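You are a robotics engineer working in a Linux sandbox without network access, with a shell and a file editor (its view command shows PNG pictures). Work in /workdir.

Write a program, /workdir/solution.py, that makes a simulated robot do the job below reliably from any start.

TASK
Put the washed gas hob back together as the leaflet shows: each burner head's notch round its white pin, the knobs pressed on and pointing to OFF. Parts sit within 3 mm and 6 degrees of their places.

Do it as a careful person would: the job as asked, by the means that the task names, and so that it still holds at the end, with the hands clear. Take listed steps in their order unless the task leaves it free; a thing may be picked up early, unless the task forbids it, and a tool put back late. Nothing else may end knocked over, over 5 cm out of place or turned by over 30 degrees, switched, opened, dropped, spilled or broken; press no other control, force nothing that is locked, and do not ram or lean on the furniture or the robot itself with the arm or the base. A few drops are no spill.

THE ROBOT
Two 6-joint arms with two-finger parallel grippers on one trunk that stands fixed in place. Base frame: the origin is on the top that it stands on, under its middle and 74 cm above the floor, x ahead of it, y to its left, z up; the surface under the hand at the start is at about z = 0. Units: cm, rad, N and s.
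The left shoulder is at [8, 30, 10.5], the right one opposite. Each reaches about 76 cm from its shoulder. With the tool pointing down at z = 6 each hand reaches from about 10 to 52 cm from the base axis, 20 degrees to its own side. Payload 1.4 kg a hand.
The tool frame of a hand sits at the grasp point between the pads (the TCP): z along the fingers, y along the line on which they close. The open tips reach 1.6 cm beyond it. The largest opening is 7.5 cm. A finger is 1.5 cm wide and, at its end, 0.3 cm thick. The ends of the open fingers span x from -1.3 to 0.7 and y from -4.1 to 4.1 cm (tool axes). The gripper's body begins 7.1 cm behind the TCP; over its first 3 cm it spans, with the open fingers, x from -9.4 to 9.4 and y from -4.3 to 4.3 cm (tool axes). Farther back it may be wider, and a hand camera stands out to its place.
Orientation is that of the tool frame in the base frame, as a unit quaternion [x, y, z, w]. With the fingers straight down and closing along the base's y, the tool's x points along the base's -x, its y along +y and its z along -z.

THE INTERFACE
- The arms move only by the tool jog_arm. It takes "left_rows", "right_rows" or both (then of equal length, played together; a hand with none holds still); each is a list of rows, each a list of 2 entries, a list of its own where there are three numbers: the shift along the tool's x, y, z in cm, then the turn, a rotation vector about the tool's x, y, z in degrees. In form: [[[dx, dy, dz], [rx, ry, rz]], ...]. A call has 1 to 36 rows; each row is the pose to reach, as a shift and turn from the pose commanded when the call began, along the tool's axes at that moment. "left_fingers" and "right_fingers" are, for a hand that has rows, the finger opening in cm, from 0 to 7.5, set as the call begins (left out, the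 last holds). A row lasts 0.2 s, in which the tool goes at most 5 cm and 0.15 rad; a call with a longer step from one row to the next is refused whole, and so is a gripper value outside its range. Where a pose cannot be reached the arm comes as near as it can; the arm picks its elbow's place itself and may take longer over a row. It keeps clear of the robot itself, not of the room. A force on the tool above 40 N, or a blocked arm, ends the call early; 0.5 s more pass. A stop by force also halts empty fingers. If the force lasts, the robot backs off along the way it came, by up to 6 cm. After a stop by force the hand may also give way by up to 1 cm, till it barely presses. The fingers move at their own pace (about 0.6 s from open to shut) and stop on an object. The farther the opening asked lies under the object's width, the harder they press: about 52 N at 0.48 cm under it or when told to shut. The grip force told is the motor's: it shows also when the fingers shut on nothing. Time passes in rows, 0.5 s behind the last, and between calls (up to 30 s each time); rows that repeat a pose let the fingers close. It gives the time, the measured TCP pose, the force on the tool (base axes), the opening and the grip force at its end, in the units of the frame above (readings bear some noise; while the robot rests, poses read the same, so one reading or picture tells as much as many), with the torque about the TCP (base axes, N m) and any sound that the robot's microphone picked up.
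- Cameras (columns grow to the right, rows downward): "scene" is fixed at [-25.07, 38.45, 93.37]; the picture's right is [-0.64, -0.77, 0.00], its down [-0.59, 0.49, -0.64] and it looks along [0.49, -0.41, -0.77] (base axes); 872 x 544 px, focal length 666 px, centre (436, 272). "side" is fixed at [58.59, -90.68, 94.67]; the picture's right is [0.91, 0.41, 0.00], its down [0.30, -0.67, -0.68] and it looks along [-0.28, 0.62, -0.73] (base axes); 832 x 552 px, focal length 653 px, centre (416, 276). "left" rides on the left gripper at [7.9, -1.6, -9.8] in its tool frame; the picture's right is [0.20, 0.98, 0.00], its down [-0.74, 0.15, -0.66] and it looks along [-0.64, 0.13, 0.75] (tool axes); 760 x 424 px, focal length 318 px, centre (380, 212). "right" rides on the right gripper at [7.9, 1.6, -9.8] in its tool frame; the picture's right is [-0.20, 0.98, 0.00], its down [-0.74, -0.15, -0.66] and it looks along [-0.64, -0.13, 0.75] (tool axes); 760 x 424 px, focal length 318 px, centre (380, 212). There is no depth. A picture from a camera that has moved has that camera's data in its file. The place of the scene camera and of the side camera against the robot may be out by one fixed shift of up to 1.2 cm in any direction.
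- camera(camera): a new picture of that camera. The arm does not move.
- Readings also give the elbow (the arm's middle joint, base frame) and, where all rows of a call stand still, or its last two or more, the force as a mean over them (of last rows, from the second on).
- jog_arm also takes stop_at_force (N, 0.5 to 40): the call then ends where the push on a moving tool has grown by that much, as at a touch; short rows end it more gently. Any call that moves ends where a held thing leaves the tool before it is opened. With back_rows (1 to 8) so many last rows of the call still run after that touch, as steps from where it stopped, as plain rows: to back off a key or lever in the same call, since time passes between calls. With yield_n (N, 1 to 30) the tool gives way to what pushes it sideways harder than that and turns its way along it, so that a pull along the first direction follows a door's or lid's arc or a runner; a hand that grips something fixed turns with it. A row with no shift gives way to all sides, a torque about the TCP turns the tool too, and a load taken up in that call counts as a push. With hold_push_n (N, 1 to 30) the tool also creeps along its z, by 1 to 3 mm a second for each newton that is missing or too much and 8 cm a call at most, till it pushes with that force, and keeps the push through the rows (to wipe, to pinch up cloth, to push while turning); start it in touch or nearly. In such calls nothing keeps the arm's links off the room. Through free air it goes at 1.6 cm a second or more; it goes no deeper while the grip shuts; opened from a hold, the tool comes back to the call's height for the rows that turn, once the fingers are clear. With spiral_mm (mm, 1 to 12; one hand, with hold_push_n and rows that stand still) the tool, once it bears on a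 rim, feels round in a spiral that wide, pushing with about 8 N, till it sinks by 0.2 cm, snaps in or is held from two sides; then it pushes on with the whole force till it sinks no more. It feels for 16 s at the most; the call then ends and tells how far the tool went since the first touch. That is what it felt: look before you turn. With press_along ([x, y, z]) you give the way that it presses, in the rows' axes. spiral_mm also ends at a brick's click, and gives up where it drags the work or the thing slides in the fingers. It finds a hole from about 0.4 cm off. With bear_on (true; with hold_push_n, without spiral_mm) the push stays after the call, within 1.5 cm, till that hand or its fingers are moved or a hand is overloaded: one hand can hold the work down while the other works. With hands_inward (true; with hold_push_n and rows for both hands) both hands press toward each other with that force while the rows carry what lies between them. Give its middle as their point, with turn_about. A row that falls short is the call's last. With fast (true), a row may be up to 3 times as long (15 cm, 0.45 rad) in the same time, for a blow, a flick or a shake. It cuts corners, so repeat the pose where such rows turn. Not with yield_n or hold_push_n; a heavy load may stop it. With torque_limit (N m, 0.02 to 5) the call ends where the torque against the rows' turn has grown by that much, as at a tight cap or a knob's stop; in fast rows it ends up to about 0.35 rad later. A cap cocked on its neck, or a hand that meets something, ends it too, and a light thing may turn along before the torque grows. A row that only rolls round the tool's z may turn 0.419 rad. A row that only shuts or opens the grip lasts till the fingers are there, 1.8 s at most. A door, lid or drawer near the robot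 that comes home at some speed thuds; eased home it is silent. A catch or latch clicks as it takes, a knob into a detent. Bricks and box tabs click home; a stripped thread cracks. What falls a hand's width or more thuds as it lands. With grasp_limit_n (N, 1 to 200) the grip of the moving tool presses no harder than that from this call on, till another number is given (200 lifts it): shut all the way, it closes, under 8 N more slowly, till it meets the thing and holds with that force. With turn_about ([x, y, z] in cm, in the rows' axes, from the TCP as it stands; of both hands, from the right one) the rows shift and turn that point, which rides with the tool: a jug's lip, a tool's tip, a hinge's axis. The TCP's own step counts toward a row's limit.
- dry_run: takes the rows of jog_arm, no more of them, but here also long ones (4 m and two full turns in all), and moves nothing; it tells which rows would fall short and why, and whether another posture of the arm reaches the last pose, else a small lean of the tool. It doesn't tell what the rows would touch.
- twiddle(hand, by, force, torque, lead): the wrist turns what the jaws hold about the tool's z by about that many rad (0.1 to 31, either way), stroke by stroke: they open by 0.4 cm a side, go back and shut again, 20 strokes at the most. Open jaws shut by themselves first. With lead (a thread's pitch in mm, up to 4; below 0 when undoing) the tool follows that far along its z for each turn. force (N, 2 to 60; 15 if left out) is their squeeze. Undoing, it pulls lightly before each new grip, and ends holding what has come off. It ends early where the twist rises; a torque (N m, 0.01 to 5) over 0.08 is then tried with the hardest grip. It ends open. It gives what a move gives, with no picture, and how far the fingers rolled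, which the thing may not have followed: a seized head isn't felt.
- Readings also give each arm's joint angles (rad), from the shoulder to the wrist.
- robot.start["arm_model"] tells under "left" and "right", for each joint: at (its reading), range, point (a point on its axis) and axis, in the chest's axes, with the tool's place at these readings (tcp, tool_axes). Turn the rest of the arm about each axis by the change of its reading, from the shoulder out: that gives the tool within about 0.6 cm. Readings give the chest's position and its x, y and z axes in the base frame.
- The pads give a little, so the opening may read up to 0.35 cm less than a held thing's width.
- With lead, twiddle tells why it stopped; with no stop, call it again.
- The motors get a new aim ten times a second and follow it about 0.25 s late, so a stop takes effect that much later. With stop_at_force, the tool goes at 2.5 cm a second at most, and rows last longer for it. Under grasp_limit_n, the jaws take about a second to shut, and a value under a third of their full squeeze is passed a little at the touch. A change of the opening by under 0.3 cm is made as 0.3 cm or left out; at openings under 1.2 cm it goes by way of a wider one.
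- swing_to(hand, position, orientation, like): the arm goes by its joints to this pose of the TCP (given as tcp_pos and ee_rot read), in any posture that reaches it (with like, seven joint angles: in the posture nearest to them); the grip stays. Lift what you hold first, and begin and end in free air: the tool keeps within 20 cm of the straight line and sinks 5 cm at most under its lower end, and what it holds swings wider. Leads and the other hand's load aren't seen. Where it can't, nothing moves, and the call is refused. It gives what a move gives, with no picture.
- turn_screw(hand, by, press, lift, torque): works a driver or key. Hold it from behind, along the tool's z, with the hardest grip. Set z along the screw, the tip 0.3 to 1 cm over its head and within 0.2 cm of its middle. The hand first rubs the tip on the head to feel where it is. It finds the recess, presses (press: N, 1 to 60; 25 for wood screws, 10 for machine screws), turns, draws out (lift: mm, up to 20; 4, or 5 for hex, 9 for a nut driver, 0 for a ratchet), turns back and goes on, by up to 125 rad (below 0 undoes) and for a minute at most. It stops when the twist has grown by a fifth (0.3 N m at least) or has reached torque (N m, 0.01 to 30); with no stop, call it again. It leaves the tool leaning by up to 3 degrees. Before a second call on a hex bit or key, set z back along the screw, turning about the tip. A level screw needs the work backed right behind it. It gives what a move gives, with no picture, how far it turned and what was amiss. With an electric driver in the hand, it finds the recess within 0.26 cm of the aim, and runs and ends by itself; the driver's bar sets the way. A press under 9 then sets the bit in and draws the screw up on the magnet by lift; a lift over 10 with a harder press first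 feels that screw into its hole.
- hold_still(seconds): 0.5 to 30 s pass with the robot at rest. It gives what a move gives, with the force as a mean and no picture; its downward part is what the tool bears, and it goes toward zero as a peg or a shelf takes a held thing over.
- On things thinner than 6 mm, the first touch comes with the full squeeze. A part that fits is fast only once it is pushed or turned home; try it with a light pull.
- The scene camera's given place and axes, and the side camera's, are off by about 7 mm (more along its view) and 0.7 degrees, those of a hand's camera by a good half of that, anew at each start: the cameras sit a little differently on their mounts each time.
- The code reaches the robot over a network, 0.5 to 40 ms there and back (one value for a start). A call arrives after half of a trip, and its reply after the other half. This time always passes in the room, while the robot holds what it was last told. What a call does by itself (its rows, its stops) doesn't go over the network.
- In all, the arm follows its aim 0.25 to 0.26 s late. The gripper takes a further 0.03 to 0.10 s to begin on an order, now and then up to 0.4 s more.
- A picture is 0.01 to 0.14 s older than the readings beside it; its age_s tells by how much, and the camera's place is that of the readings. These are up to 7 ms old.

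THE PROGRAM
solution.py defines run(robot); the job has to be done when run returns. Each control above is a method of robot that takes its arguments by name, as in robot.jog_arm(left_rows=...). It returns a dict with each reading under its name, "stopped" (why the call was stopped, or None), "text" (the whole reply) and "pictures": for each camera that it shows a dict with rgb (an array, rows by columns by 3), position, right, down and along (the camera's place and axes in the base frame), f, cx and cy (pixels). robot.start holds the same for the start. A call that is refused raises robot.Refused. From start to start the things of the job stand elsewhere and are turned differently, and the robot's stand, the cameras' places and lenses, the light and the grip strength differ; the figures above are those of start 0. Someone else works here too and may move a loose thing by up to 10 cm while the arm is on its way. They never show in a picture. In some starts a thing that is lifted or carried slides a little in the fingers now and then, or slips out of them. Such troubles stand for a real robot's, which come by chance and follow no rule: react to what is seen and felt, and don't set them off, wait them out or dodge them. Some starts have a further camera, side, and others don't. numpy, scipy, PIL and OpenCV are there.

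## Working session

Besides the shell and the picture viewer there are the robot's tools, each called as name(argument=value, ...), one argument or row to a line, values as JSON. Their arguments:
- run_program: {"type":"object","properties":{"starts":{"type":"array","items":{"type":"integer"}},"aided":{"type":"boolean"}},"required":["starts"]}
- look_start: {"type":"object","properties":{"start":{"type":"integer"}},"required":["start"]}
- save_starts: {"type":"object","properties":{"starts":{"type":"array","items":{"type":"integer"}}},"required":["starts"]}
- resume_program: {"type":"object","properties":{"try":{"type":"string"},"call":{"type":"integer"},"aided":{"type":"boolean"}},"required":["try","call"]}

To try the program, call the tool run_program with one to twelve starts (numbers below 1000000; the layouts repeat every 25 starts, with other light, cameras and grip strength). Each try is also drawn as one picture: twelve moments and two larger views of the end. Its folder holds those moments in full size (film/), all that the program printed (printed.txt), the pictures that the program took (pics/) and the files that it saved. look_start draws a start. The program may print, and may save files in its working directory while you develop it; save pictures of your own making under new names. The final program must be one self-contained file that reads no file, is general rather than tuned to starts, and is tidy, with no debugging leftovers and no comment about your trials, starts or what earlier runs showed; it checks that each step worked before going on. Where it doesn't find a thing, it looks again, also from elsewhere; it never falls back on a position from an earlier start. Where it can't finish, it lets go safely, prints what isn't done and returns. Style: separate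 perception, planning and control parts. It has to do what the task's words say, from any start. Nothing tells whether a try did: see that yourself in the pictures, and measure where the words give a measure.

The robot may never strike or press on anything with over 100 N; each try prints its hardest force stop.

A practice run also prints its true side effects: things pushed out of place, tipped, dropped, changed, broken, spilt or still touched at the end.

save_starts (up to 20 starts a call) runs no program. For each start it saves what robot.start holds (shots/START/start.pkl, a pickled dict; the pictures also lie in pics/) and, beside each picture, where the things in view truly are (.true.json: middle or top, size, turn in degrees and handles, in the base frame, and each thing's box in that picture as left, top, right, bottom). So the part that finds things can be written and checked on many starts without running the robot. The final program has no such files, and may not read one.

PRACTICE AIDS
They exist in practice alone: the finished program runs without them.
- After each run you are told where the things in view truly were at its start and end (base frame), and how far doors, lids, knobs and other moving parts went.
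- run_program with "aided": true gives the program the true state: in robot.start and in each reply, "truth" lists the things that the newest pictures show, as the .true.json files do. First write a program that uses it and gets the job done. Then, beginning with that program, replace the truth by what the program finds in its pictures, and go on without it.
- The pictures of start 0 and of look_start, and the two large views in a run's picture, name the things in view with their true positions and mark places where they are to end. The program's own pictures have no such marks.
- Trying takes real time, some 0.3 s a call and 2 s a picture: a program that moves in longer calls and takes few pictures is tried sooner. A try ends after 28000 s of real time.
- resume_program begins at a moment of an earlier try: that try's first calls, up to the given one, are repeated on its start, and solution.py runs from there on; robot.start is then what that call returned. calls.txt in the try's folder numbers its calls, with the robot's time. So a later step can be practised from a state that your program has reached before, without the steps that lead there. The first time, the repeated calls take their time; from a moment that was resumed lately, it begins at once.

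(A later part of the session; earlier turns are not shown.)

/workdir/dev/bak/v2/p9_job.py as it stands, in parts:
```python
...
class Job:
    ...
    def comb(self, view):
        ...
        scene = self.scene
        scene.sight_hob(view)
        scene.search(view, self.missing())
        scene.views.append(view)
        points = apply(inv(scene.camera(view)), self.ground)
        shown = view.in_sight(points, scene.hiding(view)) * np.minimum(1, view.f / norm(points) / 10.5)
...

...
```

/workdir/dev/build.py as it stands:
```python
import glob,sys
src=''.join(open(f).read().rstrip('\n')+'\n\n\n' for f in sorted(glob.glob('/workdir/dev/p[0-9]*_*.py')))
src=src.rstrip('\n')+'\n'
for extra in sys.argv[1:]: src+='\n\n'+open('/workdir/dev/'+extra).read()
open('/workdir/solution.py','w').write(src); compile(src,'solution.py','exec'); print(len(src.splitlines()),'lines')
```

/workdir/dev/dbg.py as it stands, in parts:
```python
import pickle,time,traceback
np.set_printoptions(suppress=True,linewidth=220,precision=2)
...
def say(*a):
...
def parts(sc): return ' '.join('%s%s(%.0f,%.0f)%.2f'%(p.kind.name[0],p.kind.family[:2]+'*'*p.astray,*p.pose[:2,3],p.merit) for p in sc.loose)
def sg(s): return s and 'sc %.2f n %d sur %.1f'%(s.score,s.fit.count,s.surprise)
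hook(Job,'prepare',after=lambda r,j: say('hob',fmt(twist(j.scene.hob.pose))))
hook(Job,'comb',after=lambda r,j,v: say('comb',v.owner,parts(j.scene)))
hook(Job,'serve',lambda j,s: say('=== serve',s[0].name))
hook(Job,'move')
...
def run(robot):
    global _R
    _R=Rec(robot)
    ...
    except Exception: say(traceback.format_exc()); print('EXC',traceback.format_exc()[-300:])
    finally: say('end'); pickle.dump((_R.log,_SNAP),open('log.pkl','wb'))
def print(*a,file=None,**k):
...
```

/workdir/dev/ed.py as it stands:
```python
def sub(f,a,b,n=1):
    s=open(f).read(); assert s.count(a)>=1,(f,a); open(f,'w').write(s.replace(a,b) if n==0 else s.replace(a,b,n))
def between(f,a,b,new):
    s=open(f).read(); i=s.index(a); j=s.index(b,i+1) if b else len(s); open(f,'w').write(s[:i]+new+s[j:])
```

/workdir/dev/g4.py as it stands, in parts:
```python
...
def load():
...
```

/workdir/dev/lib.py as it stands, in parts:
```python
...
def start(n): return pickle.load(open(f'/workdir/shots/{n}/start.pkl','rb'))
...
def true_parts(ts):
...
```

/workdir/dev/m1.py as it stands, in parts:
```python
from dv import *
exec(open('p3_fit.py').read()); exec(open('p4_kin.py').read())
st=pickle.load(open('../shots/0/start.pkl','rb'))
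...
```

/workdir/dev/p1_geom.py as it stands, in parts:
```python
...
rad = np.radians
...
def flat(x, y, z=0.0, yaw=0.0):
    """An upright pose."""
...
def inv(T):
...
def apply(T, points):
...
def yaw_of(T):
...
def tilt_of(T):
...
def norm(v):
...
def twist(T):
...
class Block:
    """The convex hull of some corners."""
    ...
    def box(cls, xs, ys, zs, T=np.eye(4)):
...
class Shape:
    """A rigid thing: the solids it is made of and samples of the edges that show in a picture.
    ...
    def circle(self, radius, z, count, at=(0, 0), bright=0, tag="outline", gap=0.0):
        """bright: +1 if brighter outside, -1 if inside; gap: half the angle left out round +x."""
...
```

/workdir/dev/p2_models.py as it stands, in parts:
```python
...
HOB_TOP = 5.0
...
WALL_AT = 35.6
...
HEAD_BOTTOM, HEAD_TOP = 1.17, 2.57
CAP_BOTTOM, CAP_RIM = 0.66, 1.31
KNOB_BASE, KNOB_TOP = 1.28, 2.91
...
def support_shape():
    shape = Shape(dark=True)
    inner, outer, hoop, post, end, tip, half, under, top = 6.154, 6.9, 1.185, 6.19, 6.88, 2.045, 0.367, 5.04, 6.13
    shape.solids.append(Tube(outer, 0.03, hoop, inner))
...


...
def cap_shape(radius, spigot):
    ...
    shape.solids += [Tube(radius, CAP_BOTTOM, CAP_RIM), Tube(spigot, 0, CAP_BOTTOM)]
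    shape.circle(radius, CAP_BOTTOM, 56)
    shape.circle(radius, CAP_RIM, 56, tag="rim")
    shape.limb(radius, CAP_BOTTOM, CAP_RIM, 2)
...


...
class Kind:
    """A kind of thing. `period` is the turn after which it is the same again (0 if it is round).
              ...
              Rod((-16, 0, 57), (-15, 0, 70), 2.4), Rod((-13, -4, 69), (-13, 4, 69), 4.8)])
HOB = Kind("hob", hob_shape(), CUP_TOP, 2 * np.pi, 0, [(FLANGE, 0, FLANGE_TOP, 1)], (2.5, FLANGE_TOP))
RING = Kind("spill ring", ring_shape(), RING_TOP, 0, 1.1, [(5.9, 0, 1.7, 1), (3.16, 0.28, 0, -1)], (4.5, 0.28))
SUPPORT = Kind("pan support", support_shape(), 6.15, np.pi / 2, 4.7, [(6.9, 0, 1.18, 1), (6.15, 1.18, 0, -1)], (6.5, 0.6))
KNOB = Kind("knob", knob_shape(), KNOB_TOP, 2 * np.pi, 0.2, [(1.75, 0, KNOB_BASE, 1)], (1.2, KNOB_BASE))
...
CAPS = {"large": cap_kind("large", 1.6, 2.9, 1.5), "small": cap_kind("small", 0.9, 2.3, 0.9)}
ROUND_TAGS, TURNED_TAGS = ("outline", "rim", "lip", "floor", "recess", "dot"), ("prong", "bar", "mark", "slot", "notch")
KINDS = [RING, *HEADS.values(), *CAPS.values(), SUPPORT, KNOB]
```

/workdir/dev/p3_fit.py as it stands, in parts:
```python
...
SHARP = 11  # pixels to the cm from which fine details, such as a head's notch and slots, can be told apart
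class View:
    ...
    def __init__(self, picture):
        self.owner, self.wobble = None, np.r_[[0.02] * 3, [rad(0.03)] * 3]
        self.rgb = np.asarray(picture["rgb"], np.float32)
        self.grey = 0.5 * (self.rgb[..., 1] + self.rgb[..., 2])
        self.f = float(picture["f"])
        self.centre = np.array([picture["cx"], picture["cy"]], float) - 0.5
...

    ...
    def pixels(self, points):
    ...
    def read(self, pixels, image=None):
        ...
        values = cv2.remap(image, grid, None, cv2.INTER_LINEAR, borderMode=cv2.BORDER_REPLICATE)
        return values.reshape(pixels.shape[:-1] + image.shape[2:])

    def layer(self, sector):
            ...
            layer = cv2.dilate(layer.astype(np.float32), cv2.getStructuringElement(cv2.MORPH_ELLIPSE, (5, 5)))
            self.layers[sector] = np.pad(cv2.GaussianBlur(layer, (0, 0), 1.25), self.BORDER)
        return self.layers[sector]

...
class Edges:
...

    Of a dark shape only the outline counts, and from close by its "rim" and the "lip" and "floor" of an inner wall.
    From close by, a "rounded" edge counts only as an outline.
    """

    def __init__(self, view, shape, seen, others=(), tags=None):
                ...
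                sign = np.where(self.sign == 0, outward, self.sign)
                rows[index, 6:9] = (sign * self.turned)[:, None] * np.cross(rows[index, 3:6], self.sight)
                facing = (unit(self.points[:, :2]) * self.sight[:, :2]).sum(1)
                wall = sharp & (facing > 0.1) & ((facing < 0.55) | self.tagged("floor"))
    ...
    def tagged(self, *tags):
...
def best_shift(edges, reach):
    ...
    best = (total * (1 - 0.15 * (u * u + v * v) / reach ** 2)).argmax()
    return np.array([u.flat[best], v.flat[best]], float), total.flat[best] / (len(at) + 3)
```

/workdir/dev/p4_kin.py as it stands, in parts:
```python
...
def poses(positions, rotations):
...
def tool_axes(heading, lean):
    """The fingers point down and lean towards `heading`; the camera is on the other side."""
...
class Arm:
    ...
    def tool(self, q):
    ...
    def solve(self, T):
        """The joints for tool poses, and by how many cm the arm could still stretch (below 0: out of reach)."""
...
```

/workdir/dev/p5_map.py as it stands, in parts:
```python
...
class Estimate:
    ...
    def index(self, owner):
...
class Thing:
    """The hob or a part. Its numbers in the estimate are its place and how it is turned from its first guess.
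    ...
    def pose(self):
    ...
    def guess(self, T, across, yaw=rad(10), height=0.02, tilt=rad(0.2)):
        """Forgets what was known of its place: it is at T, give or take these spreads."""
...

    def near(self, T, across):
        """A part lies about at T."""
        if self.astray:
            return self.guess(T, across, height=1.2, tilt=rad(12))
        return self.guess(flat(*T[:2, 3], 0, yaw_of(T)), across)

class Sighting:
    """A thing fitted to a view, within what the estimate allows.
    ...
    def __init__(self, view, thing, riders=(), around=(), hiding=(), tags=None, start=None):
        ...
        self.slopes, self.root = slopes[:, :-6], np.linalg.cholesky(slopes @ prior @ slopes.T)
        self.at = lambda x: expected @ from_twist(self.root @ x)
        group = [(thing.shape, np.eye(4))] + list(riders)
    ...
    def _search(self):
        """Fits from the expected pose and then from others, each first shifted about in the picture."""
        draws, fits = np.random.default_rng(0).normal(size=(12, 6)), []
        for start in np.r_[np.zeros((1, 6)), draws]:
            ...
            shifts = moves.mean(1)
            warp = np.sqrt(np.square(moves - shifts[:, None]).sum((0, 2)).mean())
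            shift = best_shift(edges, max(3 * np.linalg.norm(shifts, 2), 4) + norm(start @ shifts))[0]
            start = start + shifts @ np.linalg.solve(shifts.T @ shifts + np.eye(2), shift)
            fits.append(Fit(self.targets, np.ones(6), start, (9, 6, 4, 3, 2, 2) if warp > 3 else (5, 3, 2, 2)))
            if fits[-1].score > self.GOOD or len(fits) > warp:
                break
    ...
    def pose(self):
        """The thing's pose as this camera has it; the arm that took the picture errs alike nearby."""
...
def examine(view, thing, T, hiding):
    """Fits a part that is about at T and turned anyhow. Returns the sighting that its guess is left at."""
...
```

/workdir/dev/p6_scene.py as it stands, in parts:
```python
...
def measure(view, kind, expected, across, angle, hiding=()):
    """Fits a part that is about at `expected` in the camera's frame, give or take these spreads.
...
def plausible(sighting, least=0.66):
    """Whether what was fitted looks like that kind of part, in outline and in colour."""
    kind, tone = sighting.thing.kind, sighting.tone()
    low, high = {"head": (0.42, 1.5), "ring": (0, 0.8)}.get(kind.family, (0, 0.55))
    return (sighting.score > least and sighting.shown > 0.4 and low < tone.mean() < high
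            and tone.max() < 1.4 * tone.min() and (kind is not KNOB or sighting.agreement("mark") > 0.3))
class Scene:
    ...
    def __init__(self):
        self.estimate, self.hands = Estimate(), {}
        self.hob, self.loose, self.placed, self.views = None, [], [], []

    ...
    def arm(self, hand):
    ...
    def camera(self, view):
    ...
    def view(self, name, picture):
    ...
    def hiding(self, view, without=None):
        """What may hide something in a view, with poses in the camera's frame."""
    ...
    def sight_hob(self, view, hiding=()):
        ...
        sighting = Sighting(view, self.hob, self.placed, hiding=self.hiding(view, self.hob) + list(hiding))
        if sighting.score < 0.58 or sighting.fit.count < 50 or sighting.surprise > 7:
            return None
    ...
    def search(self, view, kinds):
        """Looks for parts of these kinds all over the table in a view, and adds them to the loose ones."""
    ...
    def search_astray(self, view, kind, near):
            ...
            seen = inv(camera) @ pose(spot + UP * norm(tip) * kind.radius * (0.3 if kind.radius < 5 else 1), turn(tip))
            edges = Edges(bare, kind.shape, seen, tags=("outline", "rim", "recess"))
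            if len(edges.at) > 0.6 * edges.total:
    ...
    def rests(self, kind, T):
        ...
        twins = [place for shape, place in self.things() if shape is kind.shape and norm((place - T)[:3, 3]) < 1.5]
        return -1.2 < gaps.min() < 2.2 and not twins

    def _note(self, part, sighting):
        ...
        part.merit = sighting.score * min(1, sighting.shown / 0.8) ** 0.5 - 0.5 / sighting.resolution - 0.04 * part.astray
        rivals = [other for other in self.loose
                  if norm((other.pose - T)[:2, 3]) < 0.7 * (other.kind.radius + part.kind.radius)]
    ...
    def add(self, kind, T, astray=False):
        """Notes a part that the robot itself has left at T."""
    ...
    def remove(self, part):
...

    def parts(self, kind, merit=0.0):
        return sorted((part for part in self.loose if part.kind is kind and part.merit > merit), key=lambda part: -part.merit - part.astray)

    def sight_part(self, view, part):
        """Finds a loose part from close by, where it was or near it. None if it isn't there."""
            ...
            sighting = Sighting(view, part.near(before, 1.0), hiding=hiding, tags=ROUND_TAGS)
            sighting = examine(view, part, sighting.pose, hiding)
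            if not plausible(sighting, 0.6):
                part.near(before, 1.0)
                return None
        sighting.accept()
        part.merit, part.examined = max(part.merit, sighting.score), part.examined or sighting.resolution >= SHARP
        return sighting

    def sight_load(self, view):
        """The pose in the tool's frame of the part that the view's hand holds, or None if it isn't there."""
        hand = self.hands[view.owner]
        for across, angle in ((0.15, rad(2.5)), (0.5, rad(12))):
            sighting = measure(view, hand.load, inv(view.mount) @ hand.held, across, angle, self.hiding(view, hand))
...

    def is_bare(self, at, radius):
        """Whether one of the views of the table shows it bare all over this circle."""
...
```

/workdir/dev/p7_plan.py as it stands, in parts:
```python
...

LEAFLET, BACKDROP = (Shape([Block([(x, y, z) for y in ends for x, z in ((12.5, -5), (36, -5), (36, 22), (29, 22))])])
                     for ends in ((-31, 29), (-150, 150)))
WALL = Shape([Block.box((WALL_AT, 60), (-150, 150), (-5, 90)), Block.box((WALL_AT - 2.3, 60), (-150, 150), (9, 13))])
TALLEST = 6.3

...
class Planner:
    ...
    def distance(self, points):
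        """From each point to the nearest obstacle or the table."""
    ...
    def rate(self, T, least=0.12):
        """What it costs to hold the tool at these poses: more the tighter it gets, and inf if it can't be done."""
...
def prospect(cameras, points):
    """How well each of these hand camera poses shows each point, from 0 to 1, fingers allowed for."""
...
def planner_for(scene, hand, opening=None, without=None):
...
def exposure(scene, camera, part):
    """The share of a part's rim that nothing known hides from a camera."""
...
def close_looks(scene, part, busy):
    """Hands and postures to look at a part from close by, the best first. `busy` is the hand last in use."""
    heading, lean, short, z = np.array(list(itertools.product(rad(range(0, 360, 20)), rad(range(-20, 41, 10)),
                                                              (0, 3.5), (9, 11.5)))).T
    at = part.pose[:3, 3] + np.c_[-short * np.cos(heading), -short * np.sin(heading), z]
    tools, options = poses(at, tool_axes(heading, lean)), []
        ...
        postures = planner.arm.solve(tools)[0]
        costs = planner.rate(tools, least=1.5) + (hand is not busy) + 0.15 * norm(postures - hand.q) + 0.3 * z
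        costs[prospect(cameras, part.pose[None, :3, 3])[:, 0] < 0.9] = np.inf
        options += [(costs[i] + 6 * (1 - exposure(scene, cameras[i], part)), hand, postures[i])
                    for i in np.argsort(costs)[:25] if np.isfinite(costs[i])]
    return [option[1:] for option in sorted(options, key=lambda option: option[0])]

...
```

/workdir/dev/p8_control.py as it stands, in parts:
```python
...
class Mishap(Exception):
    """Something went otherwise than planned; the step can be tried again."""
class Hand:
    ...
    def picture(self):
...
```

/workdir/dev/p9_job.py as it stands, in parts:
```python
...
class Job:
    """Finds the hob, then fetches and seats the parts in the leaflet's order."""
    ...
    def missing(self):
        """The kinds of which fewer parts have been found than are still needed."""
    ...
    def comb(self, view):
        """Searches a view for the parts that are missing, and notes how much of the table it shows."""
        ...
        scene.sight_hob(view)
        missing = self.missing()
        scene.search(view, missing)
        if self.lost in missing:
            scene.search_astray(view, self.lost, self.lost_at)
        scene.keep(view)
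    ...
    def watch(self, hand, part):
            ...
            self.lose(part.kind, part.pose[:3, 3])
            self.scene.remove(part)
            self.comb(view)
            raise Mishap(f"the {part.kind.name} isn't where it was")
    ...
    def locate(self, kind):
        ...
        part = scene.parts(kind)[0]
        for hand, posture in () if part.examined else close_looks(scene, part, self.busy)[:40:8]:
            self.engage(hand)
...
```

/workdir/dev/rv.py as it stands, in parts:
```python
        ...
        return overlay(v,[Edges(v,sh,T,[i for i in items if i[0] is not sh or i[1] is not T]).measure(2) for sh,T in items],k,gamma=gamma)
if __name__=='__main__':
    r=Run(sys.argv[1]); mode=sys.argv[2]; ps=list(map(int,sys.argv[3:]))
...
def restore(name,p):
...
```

View /tmp/a.png

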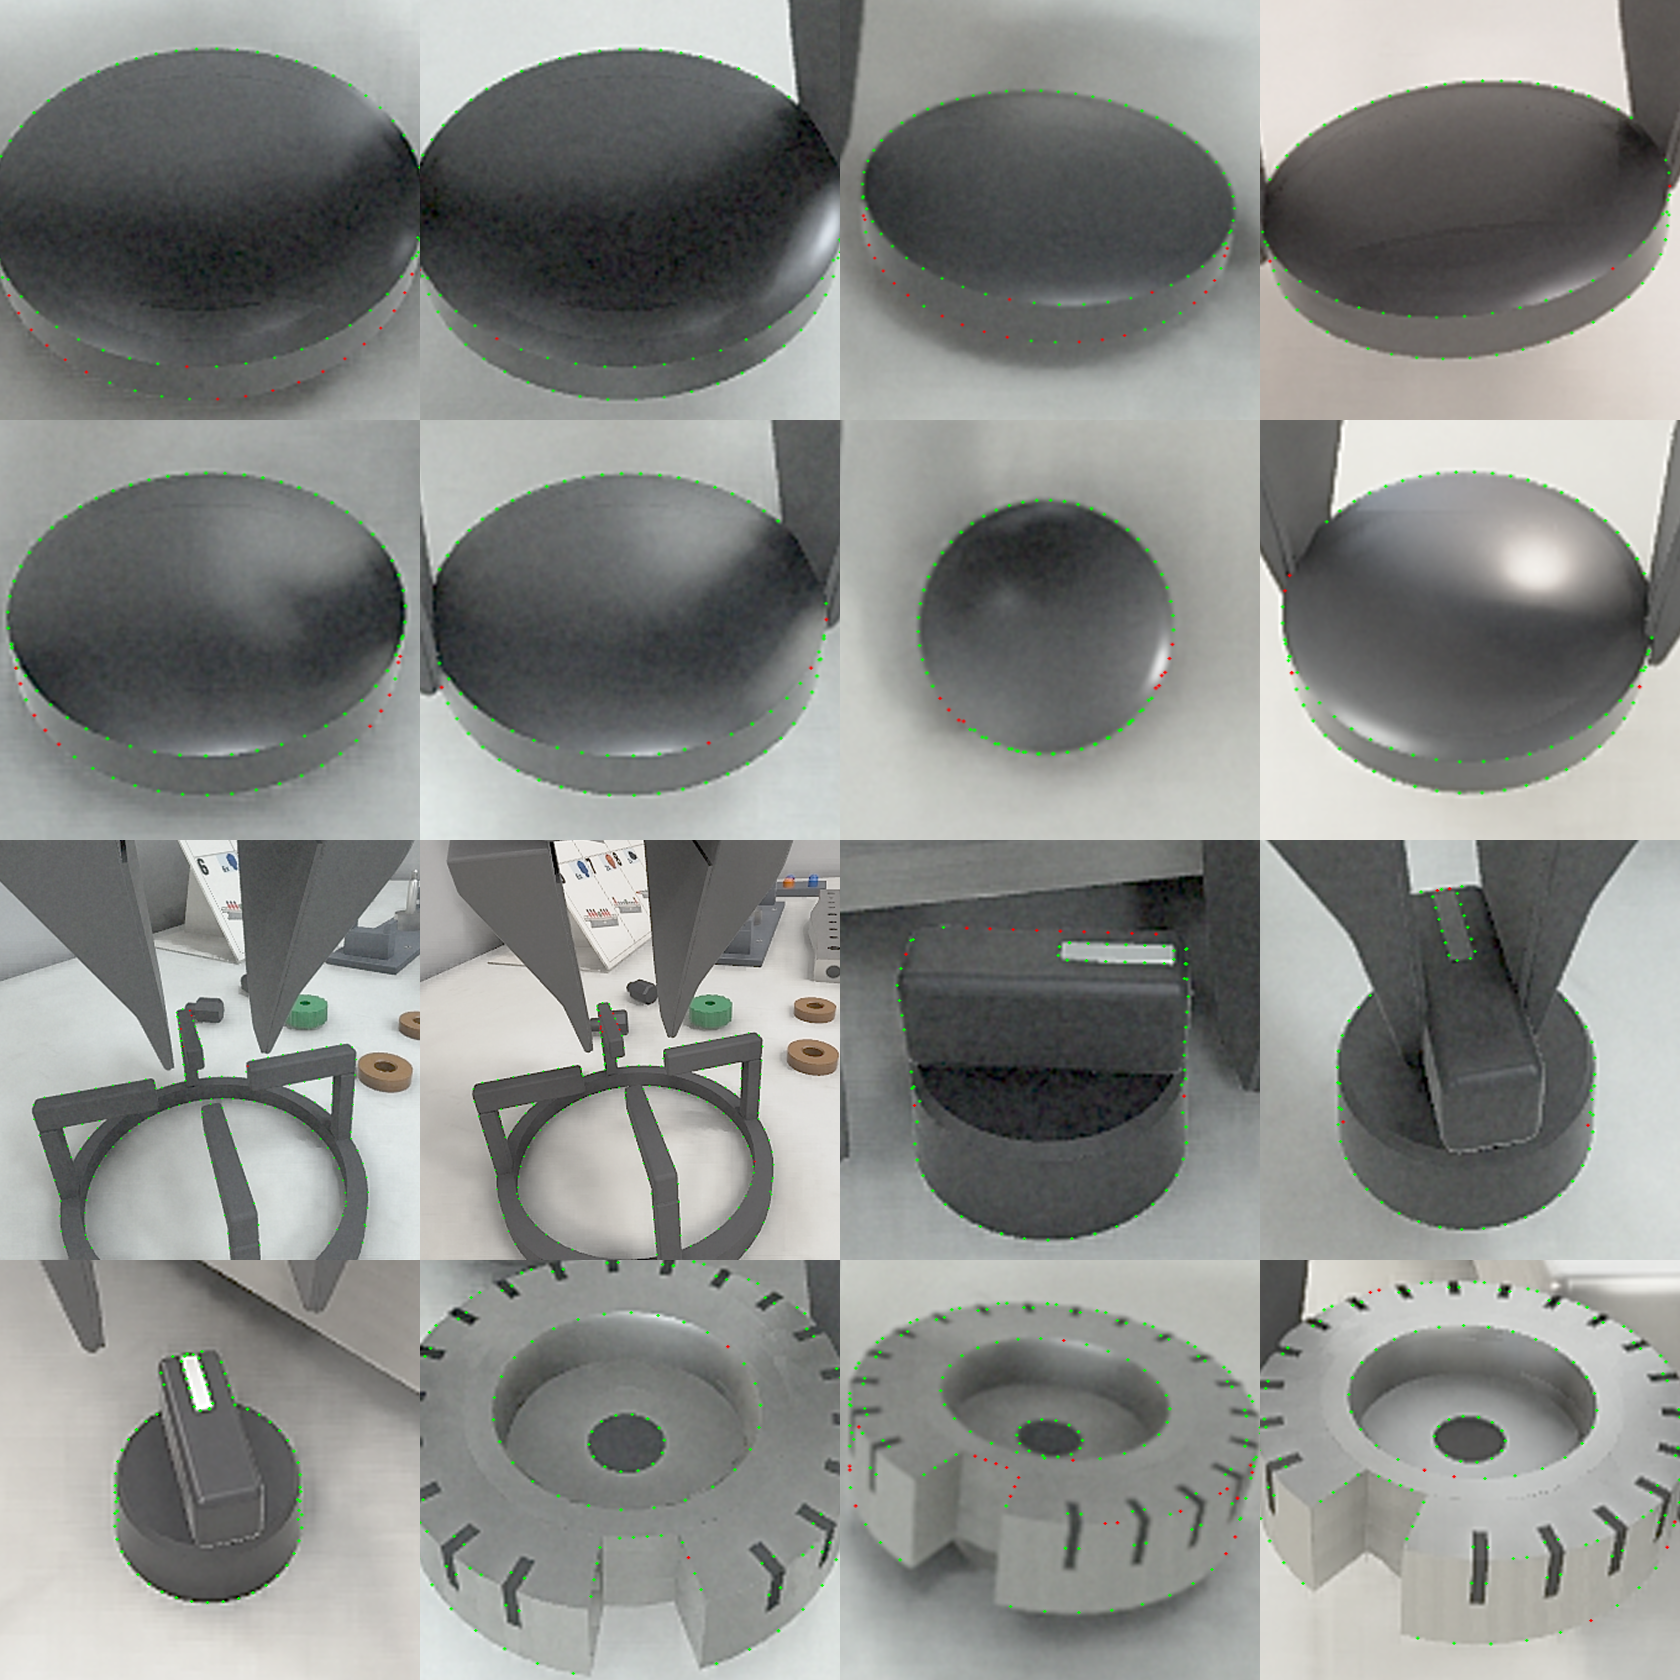

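```bash
cd /workdir/dev; cat > /tmp/e.py <<'E'
from ed import *
f='p2_models.py'
sub(f,"6.154, 6.9, 1.185, 6.19, 6.88, 2.045, 0.367, 5.04, 6.13","6.085, 6.9, 1.1, 6.185, 6.86, 2.02, 0.38, 4.985, 6.07")
sub(f,"[(6.9, 0, 1.18, 1), (6.15, 1.18, 0, -1)]","[(6.9, 0, 1.1, 1), (6.1, 1.1, 0, -1)]")
sub(f,"CAP_BOTTOM, CAP_RIM = 0.66, 1.31","CAP_BOTTOM, CAP_RIM = 0.645, 1.31")
sub(f,"    shape.circle(radius, CAP_BOTTOM, 56)\n","    shape.circle(radius, CAP_BOTTOM, 56, tag=\"skirt\")\n")
sub(f,'ROUND_TAGS, TURNED_TAGS = ("outline", "rim", "lip", "floor", "recess", "dot"), ("prong", "bar", "mark", "slot", "notch")',
 'ROUND_TAGS = ("outline", "rim", "skirt", "lip", "floor", "recess", "dot")\nTURNED_TAGS = ("prong", "bar", "mark", "slot", "notch")')
sub(f,'HOB = Kind("hob"','''LEAFLET, BACKDROP = (Shape([Block([(x, y, z) for y in ends for x, z in ((12.5, -5), (36, -5), (36, 22), (29, 22))])])
                     for ends in ((-31, 29), (-150, 150)))
WALL = Shape([Block.box((WALL_AT, 60), (-150, 150), (-5, 90)), Block.box((WALL_AT - 2.3, 60), (-150, 150), (9, 13))])
HOB = Kind("hob"''')
f='p7_plan.py'
between(f,"LEAFLET, BACKDROP =","TALLEST =","")
between(f,"    heading, lean, short, z = np.array","    at = part.pose",'''    grid = itertools.product(rad(range(0, 360, 20)), rad(range(-20, 61, 10)), (0, 3.5, 7, 11), (9, 11.5))
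    heading, lean, short, z = np.array(list(grid)).T
''')
sub(f,"+ 0.15 * norm(postures - hand.q) + 0.3 * z\n","+ 0.15 * norm(postures - hand.q)\n        costs += 0.3 * np.maximum(z, norm(at - part.pose[:3, 3]) - 0.7) + (lean / rad(60)) ** 4\n")
f='p3_fit.py'
sub(f,'''    From close by, a "rounded" edge counts only as an outline.
''','''    From close by, a "rounded" edge counts only as an outline, and a "skirt" may be brighter than its own shadow.
''')
sub(f,'''                rows[index, 6:9] = (sign * self.turned)[:, None] * np.cross(rows[index, 3:6], self.sight)
''','''                bright = sign * self.turned * ~(sharp & self.tagged("skirt"))
                rows[index, 6:9] = bright[:, None] * np.cross(rows[index, 3:6], self.sight)
''')
sub(f,'''        self.rgb = np.asarray(picture["rgb"], np.float32)
        self.grey = 0.5 * (self.rgb[..., 1] + self.rgb[..., 2])
''','''        self.rgb = np.ascontiguousarray(picture["rgb"], np.uint8)
        self.grey = self.rgb[..., 1:3].mean(2, dtype=np.float32)
''')
sub(f,"return values.reshape(pixels.shape[:-1] + image.shape[2:])","return values.reshape(pixels.shape[:-1] + image.shape[2:]).astype(np.float32)")
sub(f,"self.layers[sector] = np.pad(cv2.GaussianBlur(layer, (0, 0), 1.25), self.BORDER)","self.layers[sector] = np.pad((255 * cv2.GaussianBlur(layer, (0, 0), 1.25)).astype(np.uint8), self.BORDER)")
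sub(f,"total.flat[best] / (len(at) + 3)","total.flat[best] / 255 / (len(at) + 3)")
f='p5_map.py'
sub(f,"        return self.guess(flat(*T[:2, 3], 0, yaw_of(T)), across)","        return self.guess(flat(*T[:2, 3], 0, yaw_of(T)), across, height=0.12, tilt=rad(0.3))")
sub(f,"draws, fits = np.random.default_rng(0).normal(size=(12, 6)), []","draws, fits = np.random.default_rng(0).normal(0, 1.3, (12, 6)), []")
sub(f,"len(fits) > warp:","len(fits) > 2 + 2 * warp:")
sub(f,"    def near(self, T, across):\n",'''    def lies_flat(self, T):
        return abs(T[2, 3]) < 0.7 and tilt_of(T) < rad(8 if self.kind.radius < 5 else 3)

    def near(self, T, across):
''')
f='p6_scene.py'
sub(f,'''    low, high = {"head": (0.42, 1.5), "ring": (0, 0.8)}.get(kind.family, (0, 0.55))
''','''    gleaming = kind is RING or sighting.resolution >= SHARP
    low, high = (0.42, 1.5) if kind.family == "head" else (0, 0.85 if gleaming else 0.55)
''')
sub(f,"self.hob, self.loose, self.placed, self.views = None, [], [], []","self.hob, self.loose, self.placed, self.views, self.doubts = None, [], [], [], []")
sub(f,"        if sighting.score < 0.58 or sighting.fit.count < 50 or sighting.surprise > 7:","        if sighting.score < (0.45 if sighting.warp < 4 else 0.58) or sighting.fit.count < 50 or sighting.surprise > 7:")
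sub(f,'tags=("outline", "rim", "recess")','tags=("outline", "rim", "skirt", "recess")')
sub(f,"        return -1.2 < gaps.min() < 2.2 and not twins","        behind = min(shape.distance(self.hob.pose, points).min() for shape in (LEAFLET, WALL))\n        return -1.2 < gaps.min() < 2.2 and behind > -1.5 and not twins")
sub(f,"""        rivals = [other""","""        part.merit -= 0.06 * sum(kind is part.kind and norm(T[:3, 3] - at) < 4 for kind, at in self.doubts)
        part.astray = part.astray and not part.lies_flat(T)
        rivals = [other""")
between(f,"    def parts(self","    def sight_part",'''    def dismiss(self, part):
        """Drops a find that wasn't borne out. The same find counts for less the next time."""
        self.doubts.append((part.kind, part.pose[:3, 3]))
        self.remove(part)

    def parts(self, kind, merit=0.0):
        """The finds of a kind, the surest first, but before them any that lies on the hob."""
        return sorted((part for part in self.loose if part.kind is kind and part.merit > merit),
                      key=lambda part: -part.merit - (part.pose[2, 3] > HOB_TOP - 1))

''')
sub(f,"""            sighting = examine(view, part, sighting.pose, hiding)
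            if not plausible(sighting, 0.6):""","""            sighting = examine(view, part, sighting.pose, hiding)
            if part.astray and part.lies_flat(sighting.pose):
                part.astray = False
                sighting = examine(view, part, sighting.pose, hiding)
            if not plausible(sighting, 0.6):""")
between(f,"        for across, angle in ((0.15, rad(2.5))","    def is_bare",'''        expected, hiding = inv(view.mount) @ hand.held, self.hiding(view, hand)
        sighting = measure(view, hand.load, expected, 0.15, rad(2.5), hiding)
        for across, angle in ((0.4, rad(4)), (0.5, rad(12))):
            if sighting.score < 0.65:
                wider = measure(view, hand.load, expected, across, angle, hiding)
                sighting = wider if wider.score > sighting.score + 0.06 else sighting
        return view.mount @ sighting.seen if sighting.score > 0.38 else None

''')
f='p5_map.py'
sub(f,"""            warp = np.sqrt(np.square(moves - shifts[:, None]).sum((0, 2)).mean())
""","""            warp = np.sqrt(np.square(moves - shifts[:, None]).sum((0, 2)).mean())
""")
f='p6_scene.py'
sub(f,"(0.45 if sighting.warp < 4 else 0.58)","(0.45 if sighting.doubt < 0.3 else 0.58)")
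f='p5_map.py'
sub(f,"""        self.at = lambda x: expected""","""        self.doubt = np.linalg.norm(self.root[:3], 2)
        self.at = lambda x: expected""")
f='p9_job.py'
sub(f,"""        missing = self.missing()
        scene.search(view, missing)
        if self.lost in missing:
""","""        scene.search(view, self.missing())
        if self.lost in self.missing():
""")
sub(f,"""            self.scene.remove(part)
            self.comb(view)""","""            self.scene.dismiss(part)
            self.comb(view)""")
sub(f,"""            scene.remove(part)
            raise Mishap(f"what looked""","""            scene.dismiss(part)
            raise Mishap(f"what looked""")
f='dbg.py'
sub(f,"import pickle,time,traceback","import pickle,time,traceback,resource")
sub(f,"say('=== serve',s[0].name)","say('=== serve',s[0].name,'rss',resource.getrusage(0).ru_maxrss//1024,'cpu %.0f'%time.process_time())")
sub(f,"finally: say('end');","finally: say('end','rss',resource.getrusage(0).ru_maxrss//1024,'cpu %.0f'%time.process_time());")
sub(f,"s and 'sc %.2f n %d sur %.1f'%(s.score,s.fit.count,s.surprise)","s and 'sc %.2f n %d sur %.1f dbt %.2f'%(s.score,s.fit.count,s.surprise,s.doubt)")
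E
PYTHONPATH=. python3 /tmp/e.py; grep -n "\.rgb" p*_*.py dv.py | head; cat s3.py | head -40; cat > s21.py <<'E'
from rv import *
# replay every watch that failed, and the gauge that failed
for n,p,kind in [('019_start14',73,SUPPORT),('019_start14',82,SUPPORT),('019_start23',75,SUPPORT),('019_start17',61,CAPS['small']),('019_start17',65,CAPS['small']),('019_start18',46,CAPS['large']),('019_start18',56,CAPS['small'])]:
    j,v=restore(n,p); sc=j.scene; cam=sc.camera(v); part=min(sc.parts(kind),key=lambda q:norm(q.pose[:3,3]-cam[:3,3]))
    t=time.time(); s=sc.sight_part(v,part); print(n,p,s and (round(s.score,2),round(s.surprise,1),s.pose[:3,3]),round(time.time()-t,1))
j,v=restore('019_start17',92); sc=j.scene
s=Sighting(v,sc.hob,sc.placed,hiding=sc.hiding(v,sc.hob)); print(s.score,s.surprise,s.doubt)
for n,p in (('019_start17',30),('019_start21',26),('019_start23',26)):
    j,v=restore(n,p); sc=j.scene; h=sc.hands[v.owner]; t=time.time(); T=sc.sight_load(v); print(twist(inv(h.held)@T),measure(v,RING,inv(v.mount)@T,.05,.01).score,time.time()-t)
E
TILT=0.01 python3 s21.py
```

```text
p3_fit.py:15:        self.rgb = np.ascontiguousarray(picture["rgb"], np.uint8)
p3_fit.py:16:        self.grey = self.rgb[..., 1:3].mean(2, dtype=np.float32)
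p5_map.py:156:            colours.append(np.median(self.view.read(self.view.pixels(points), self.view.rgb), axis=0) + 1)
p6_scene.py:244:                colours = np.log(view.read(view.pixels(points), view.rgb) + 30)
dv.py:20:    im=cv2.resize((255*(view.rgb/255)**gamma).astype(np.uint8),None,fx=k,fy=k,interpolation=cv2.INTER_CUBIC)
from lib import *
# best leeway over feasible holds at the pick, for all layouts
H=pickle.load(open('hobs.pkl','rb'))
for n in range(25):
    st=start(n); P=H[n][0]; tp=true_parts(true_things(n)); arms={s:Arm(st,s) for s in('left','right')}; out=[]
    for i,(k,T) in enumerate(tp):
        order=['ring','head','cap','support','knob']
        obs=[(HOB.shape,P),(LEAFLET,P),(WALL,P),(MAST,np.eye(4))]+[(k2.shape,T2) for j,(k2,T2) in enumerate(tp) if j!=i and order.index(k2.family)>=order.index(k.family)]
        best=[]
        for s,a in arms.items():
            c,fr=rate_holds(a,obs,k,T,4); c=c+[h.cost for h in HOLDS[k]]; j=c.argmin(); h=HOLDS[k][j]
            best.append((c[j],a.leeway(a.solve(fr[j]@h.tool)[0],h.opening,np.zeros((0,4))),s[0]))
        c,l,s=min(best)
        if c>3 or l<2: out.append(f"{k.name.split()[0][0]}{k.family[0]}:{s}{c:.1f}/{l:.1f}")
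    print(n,len(tp),' '.join(out))
019_start14 73 (np.float64(0.91), np.float64(1.9), array([40.7 , 23.45, -0.06])) 0.8
019_start14 82 (np.float64(0.91), np.float64(1.5), array([ 25.86, -73.4 ,   0.03])) 0.8
019_start23 75 (np.float64(0.89), np.float64(1.8), array([29.25, 19.76,  0.02])) 0.8
019_start17 61 (np.float64(0.8), np.float64(2.5), array([22.38, 83.48,  0.05])) 0.3
019_start17 65 (np.float64(0.91), np.float64(3.0), array([22.36, 83.4 ,  0.03])) 0.3
019_start18 46 (np.float64(0.93), np.float64(2.3), array([7.19, 7.34, 0.17])) 0.4
019_start18 56 (np.float64(0.95), np.float64(2.1), array([12.23, 71.91,  0.11])) 0.4
0.571127650322688 1.9189903241325348 0.35988792349582055
[ 0.66 -0.12  0.12  0.01 -0.01 -0.  ] 0.8022436800958062 0.3458278179168701
[ 0.7  -0.22 -0.02  0.   -0.01 -0.  ] 0.7757221712740192 1.3849742412567139
[ 0.51 -0.14 -0.2  -0.03 -0.   -0.  ] 0.851392202865367 1.2807061672210693
```

```bash
cd /workdir/dev; sed -i 's/0.45 if sighting.doubt < 0.3/0.45 if sighting.doubt < 0.5/' p6_scene.py; cat > s22.py <<'E'
from rv import *
H=pickle.load(open('hobs.pkl','rb'))
def job(n):
    rob=_R(); rob.start=start(n); j=Job(rob); sc=j.scene
    sc.hob=Thing(sc.estimate,HOB).guess(H[n][0],.1)
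    for k,T in true_parts(true_things(n)): sc.add(k,T)
    return j
class _R:
    class Refused(Exception): pass
if __name__=='__main__':
  for n in range(int(sys.argv[1]),25,2):
    j=job(n); sc=j.scene; out=[]; t=time.time()
    for part in sorted(sc.loose,key=lambda p:KINDS.index(p.kind)):
        o=close_looks(sc,part,None)
        if o:
            h,q=o[0]; cam=sc.arm(h).tool(q)@h.mount; res=318/apply(inv(cam),part.pose[:3,3])[2]
        if len(o)<10 or res<13: out.append((part.kind.name,part.pose[:2,3].round(0).tolist(),len(o),o and round(res,1)))
        sc.remove(part)
    print(n,out,round(time.time()-t,1))
E
python3 s22.py 0 > /tmp/o1 & python3 s22.py 1; wait; cat /tmp/o1
```

```text
1 [] 0.9
3 [] 0.8
5 [('pan support', [53.0, -72.0], 0, [])] 0.8
7 [] 1.0
9 [('pan support', [70.0, -36.0], 0, [])] 0.9
11 [('pan support', [38.0, 86.0], 0, [])] 0.7
13 [] 0.8
15 [] 0.8
17 [('pan support', [41.0, 90.0], 0, [])] 0.7
19 [('pan support', [48.0, -72.0], 6, np.float64(13.8))] 0.9
21 [] 0.9
23 [] 1.0
0 [] 0.9
2 [] 0.9
4 [('pan support', [31.0, 86.0], 3, np.float64(13.8))] 0.8
6 [] 0.9
8 [('pan support', [56.0, -70.0], 0, [])] 0.9
10 [] 1.0
12 [] 0.9
14 [] 0.9
16 [('pan support', [78.0, -31.0], 0, [])] 0.8
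18 [('pan support', [45.0, 87.0], 0, [])] 0.8
20 [] 0.8
22 [('pan support', [42.0, 81.0], 0, [])] 0.8
24 [] 0.8
```

```bash
cd /workdir/dev; python3 - <<'E'
from s22 import *
j=job(17); sc=j.scene; part=max(sc.parts(SUPPORT),key=lambda p:p.pose[1,3]); hand=sc.hands['left']
grid = itertools.product(rad(range(0, 360, 20)), rad(range(-20, 61, 10)), (0, 3.5, 7, 11,15,19), (9, 11.5,15))
heading, lean, short, z = np.array(list(grid)).T
at = part.pose[:3, 3] + np.c_[-short * np.cos(heading), -short * np.sin(heading), z]
tools=poses(at, tool_axes(heading, lean)); pl=planner_for(sc,hand,7.5); c=pl.rate(tools,least=1.5); pr=prospect(tools@hand.mount,part.pose[None,:3,3])[:,0]
i=np.flatnonzero(np.isfinite(c)); i=i[np.argsort(-pr[i])][:14]
cam=tools@hand.mount
for k in i: print(np.degrees([heading[k],lean[k]]),short[k],z[k],c[k].round(1),pr[k].round(2),apply(inv(cam[k]),part.pose[:3,3]))
print(hand.nominal.base,part.pose[:3,3])
E
```

```text
[40. 40.] 15.0 15.0 1.6 0.58 [ -0.38 -13.04  29.85]
[60. 40.] 15.0 15.0 0.7 0.58 [ -0.38 -13.04  29.85]
[80. 40.] 15.0 15.0 1.7 0.58 [ -0.38 -13.04  29.85]
[60. 40.] 11.0 11.5 1.4 0.54 [ -0.22 -10.18  25.37]
[60. 30.] 15.0 11.5 1.9 0.53 [-1.47 -6.65 30.57]
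[60. 30.] 19.0 15.0 1.0 0.51 [-1.82 -8.7  35.46]
[40. 50.] 15.0 15.0 0.4 0.42 [  0.36 -15.76  27.46]
[60. 50.] 15.0 15.0 0.1 0.42 [  0.36 -15.76  27.46]
[80. 50.] 15.0 15.0 0.4 0.42 [  0.36 -15.76  27.46]
[40. 40.] 19.0 15.0 0.5 0.38 [ -1.01 -12.48  33.76]
[60. 40.] 19.0 15.0 0.2 0.38 [ -1.01 -12.48  33.76]
[80. 40.] 19.0 15.0 0.6 0.38 [ -1.01 -12.48  33.76]
[60. 30.] 15.0 9.0 1.2 0.34 [-1.73 -4.3  29.75]
[40. 40.] 15.0 11.5 0.8 0.34 [-0.84 -9.62 29.29]
[ 6. 30.  0.] [41.2 90.   0. ]
```

```bash
cd /workdir/dev; cat > /tmp/e.py <<'E'
from ed import *
f='p7_plan.py'
between(f,"    grid = itertools.product(rad(range(0, 360, 20))","    return [option[1:]",'''    grid = itertools.product(rad(range(0, 360, 20)), rad(range(-20, 51, 10)), (0, 3.5, 7, 11, 15), (9, 11.5, 15))
    heading, lean, short, z = np.array(list(grid)).T
    middle, options = part.pose[:3, 3], []
    tools = poses(middle + np.c_[-short * np.cos(heading), -short * np.sin(heading), z], tool_axes(heading, lean))
    for hand in scene.hands.values():
        planner, cameras = planner_for(scene, hand, 7.5), tools @ hand.mount
        postures, worth = planner.arm.solve(tools)[0], prospect(cameras, middle[None])[:, 0]
        costs = planner.rate(tools, least=1.5) + (hand is not busy) + 0.15 * norm(postures - hand.q)
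        costs += np.where(worth > 0.3, 6 * (1 - worth) + 0.3 * norm(cameras[:, :3, 3] - middle), np.inf)
        options += [(costs[i] + 6 * (1 - exposure(scene, cameras[i], part)), hand, postures[i])
                    for i in np.argsort(costs)[:25] if np.isfinite(costs[i])]
''')
f='p6_scene.py'
sub(f,"        part.merit, part.examined = max(part.merit, sighting.score), part.examined or sighting.resolution >= SHARP\n",
"""        part.merit = max(part.merit, sighting.score)
        part.examined |= sighting.resolution >= (SHARP if part.kind.radius < 5 else 0.7 * SHARP)
""")
f='p9_job.py'
sub(f,"close_looks(scene, part, self.busy)[:40:8]","close_looks(scene, part, self.busy)[:30:5]")
E
PYTHONPATH=. python3 /tmp/e.py; python3 s22.py 0 > /tmp/o1 & python3 s22.py 1 > /tmp/o2; wait; cat /tmp/o1 /tmp/o2 | grep -v '\[\] [0-9]'; tail -1 /tmp/o1
```

```text
18 [('pan support', [45.0, 87.0], 20, np.float64(12.5))] 1.0
24 [] 1.0
```

```bash
cd /workdir/dev; python3 build.py dbg.py
```

```text
2334 lines
```

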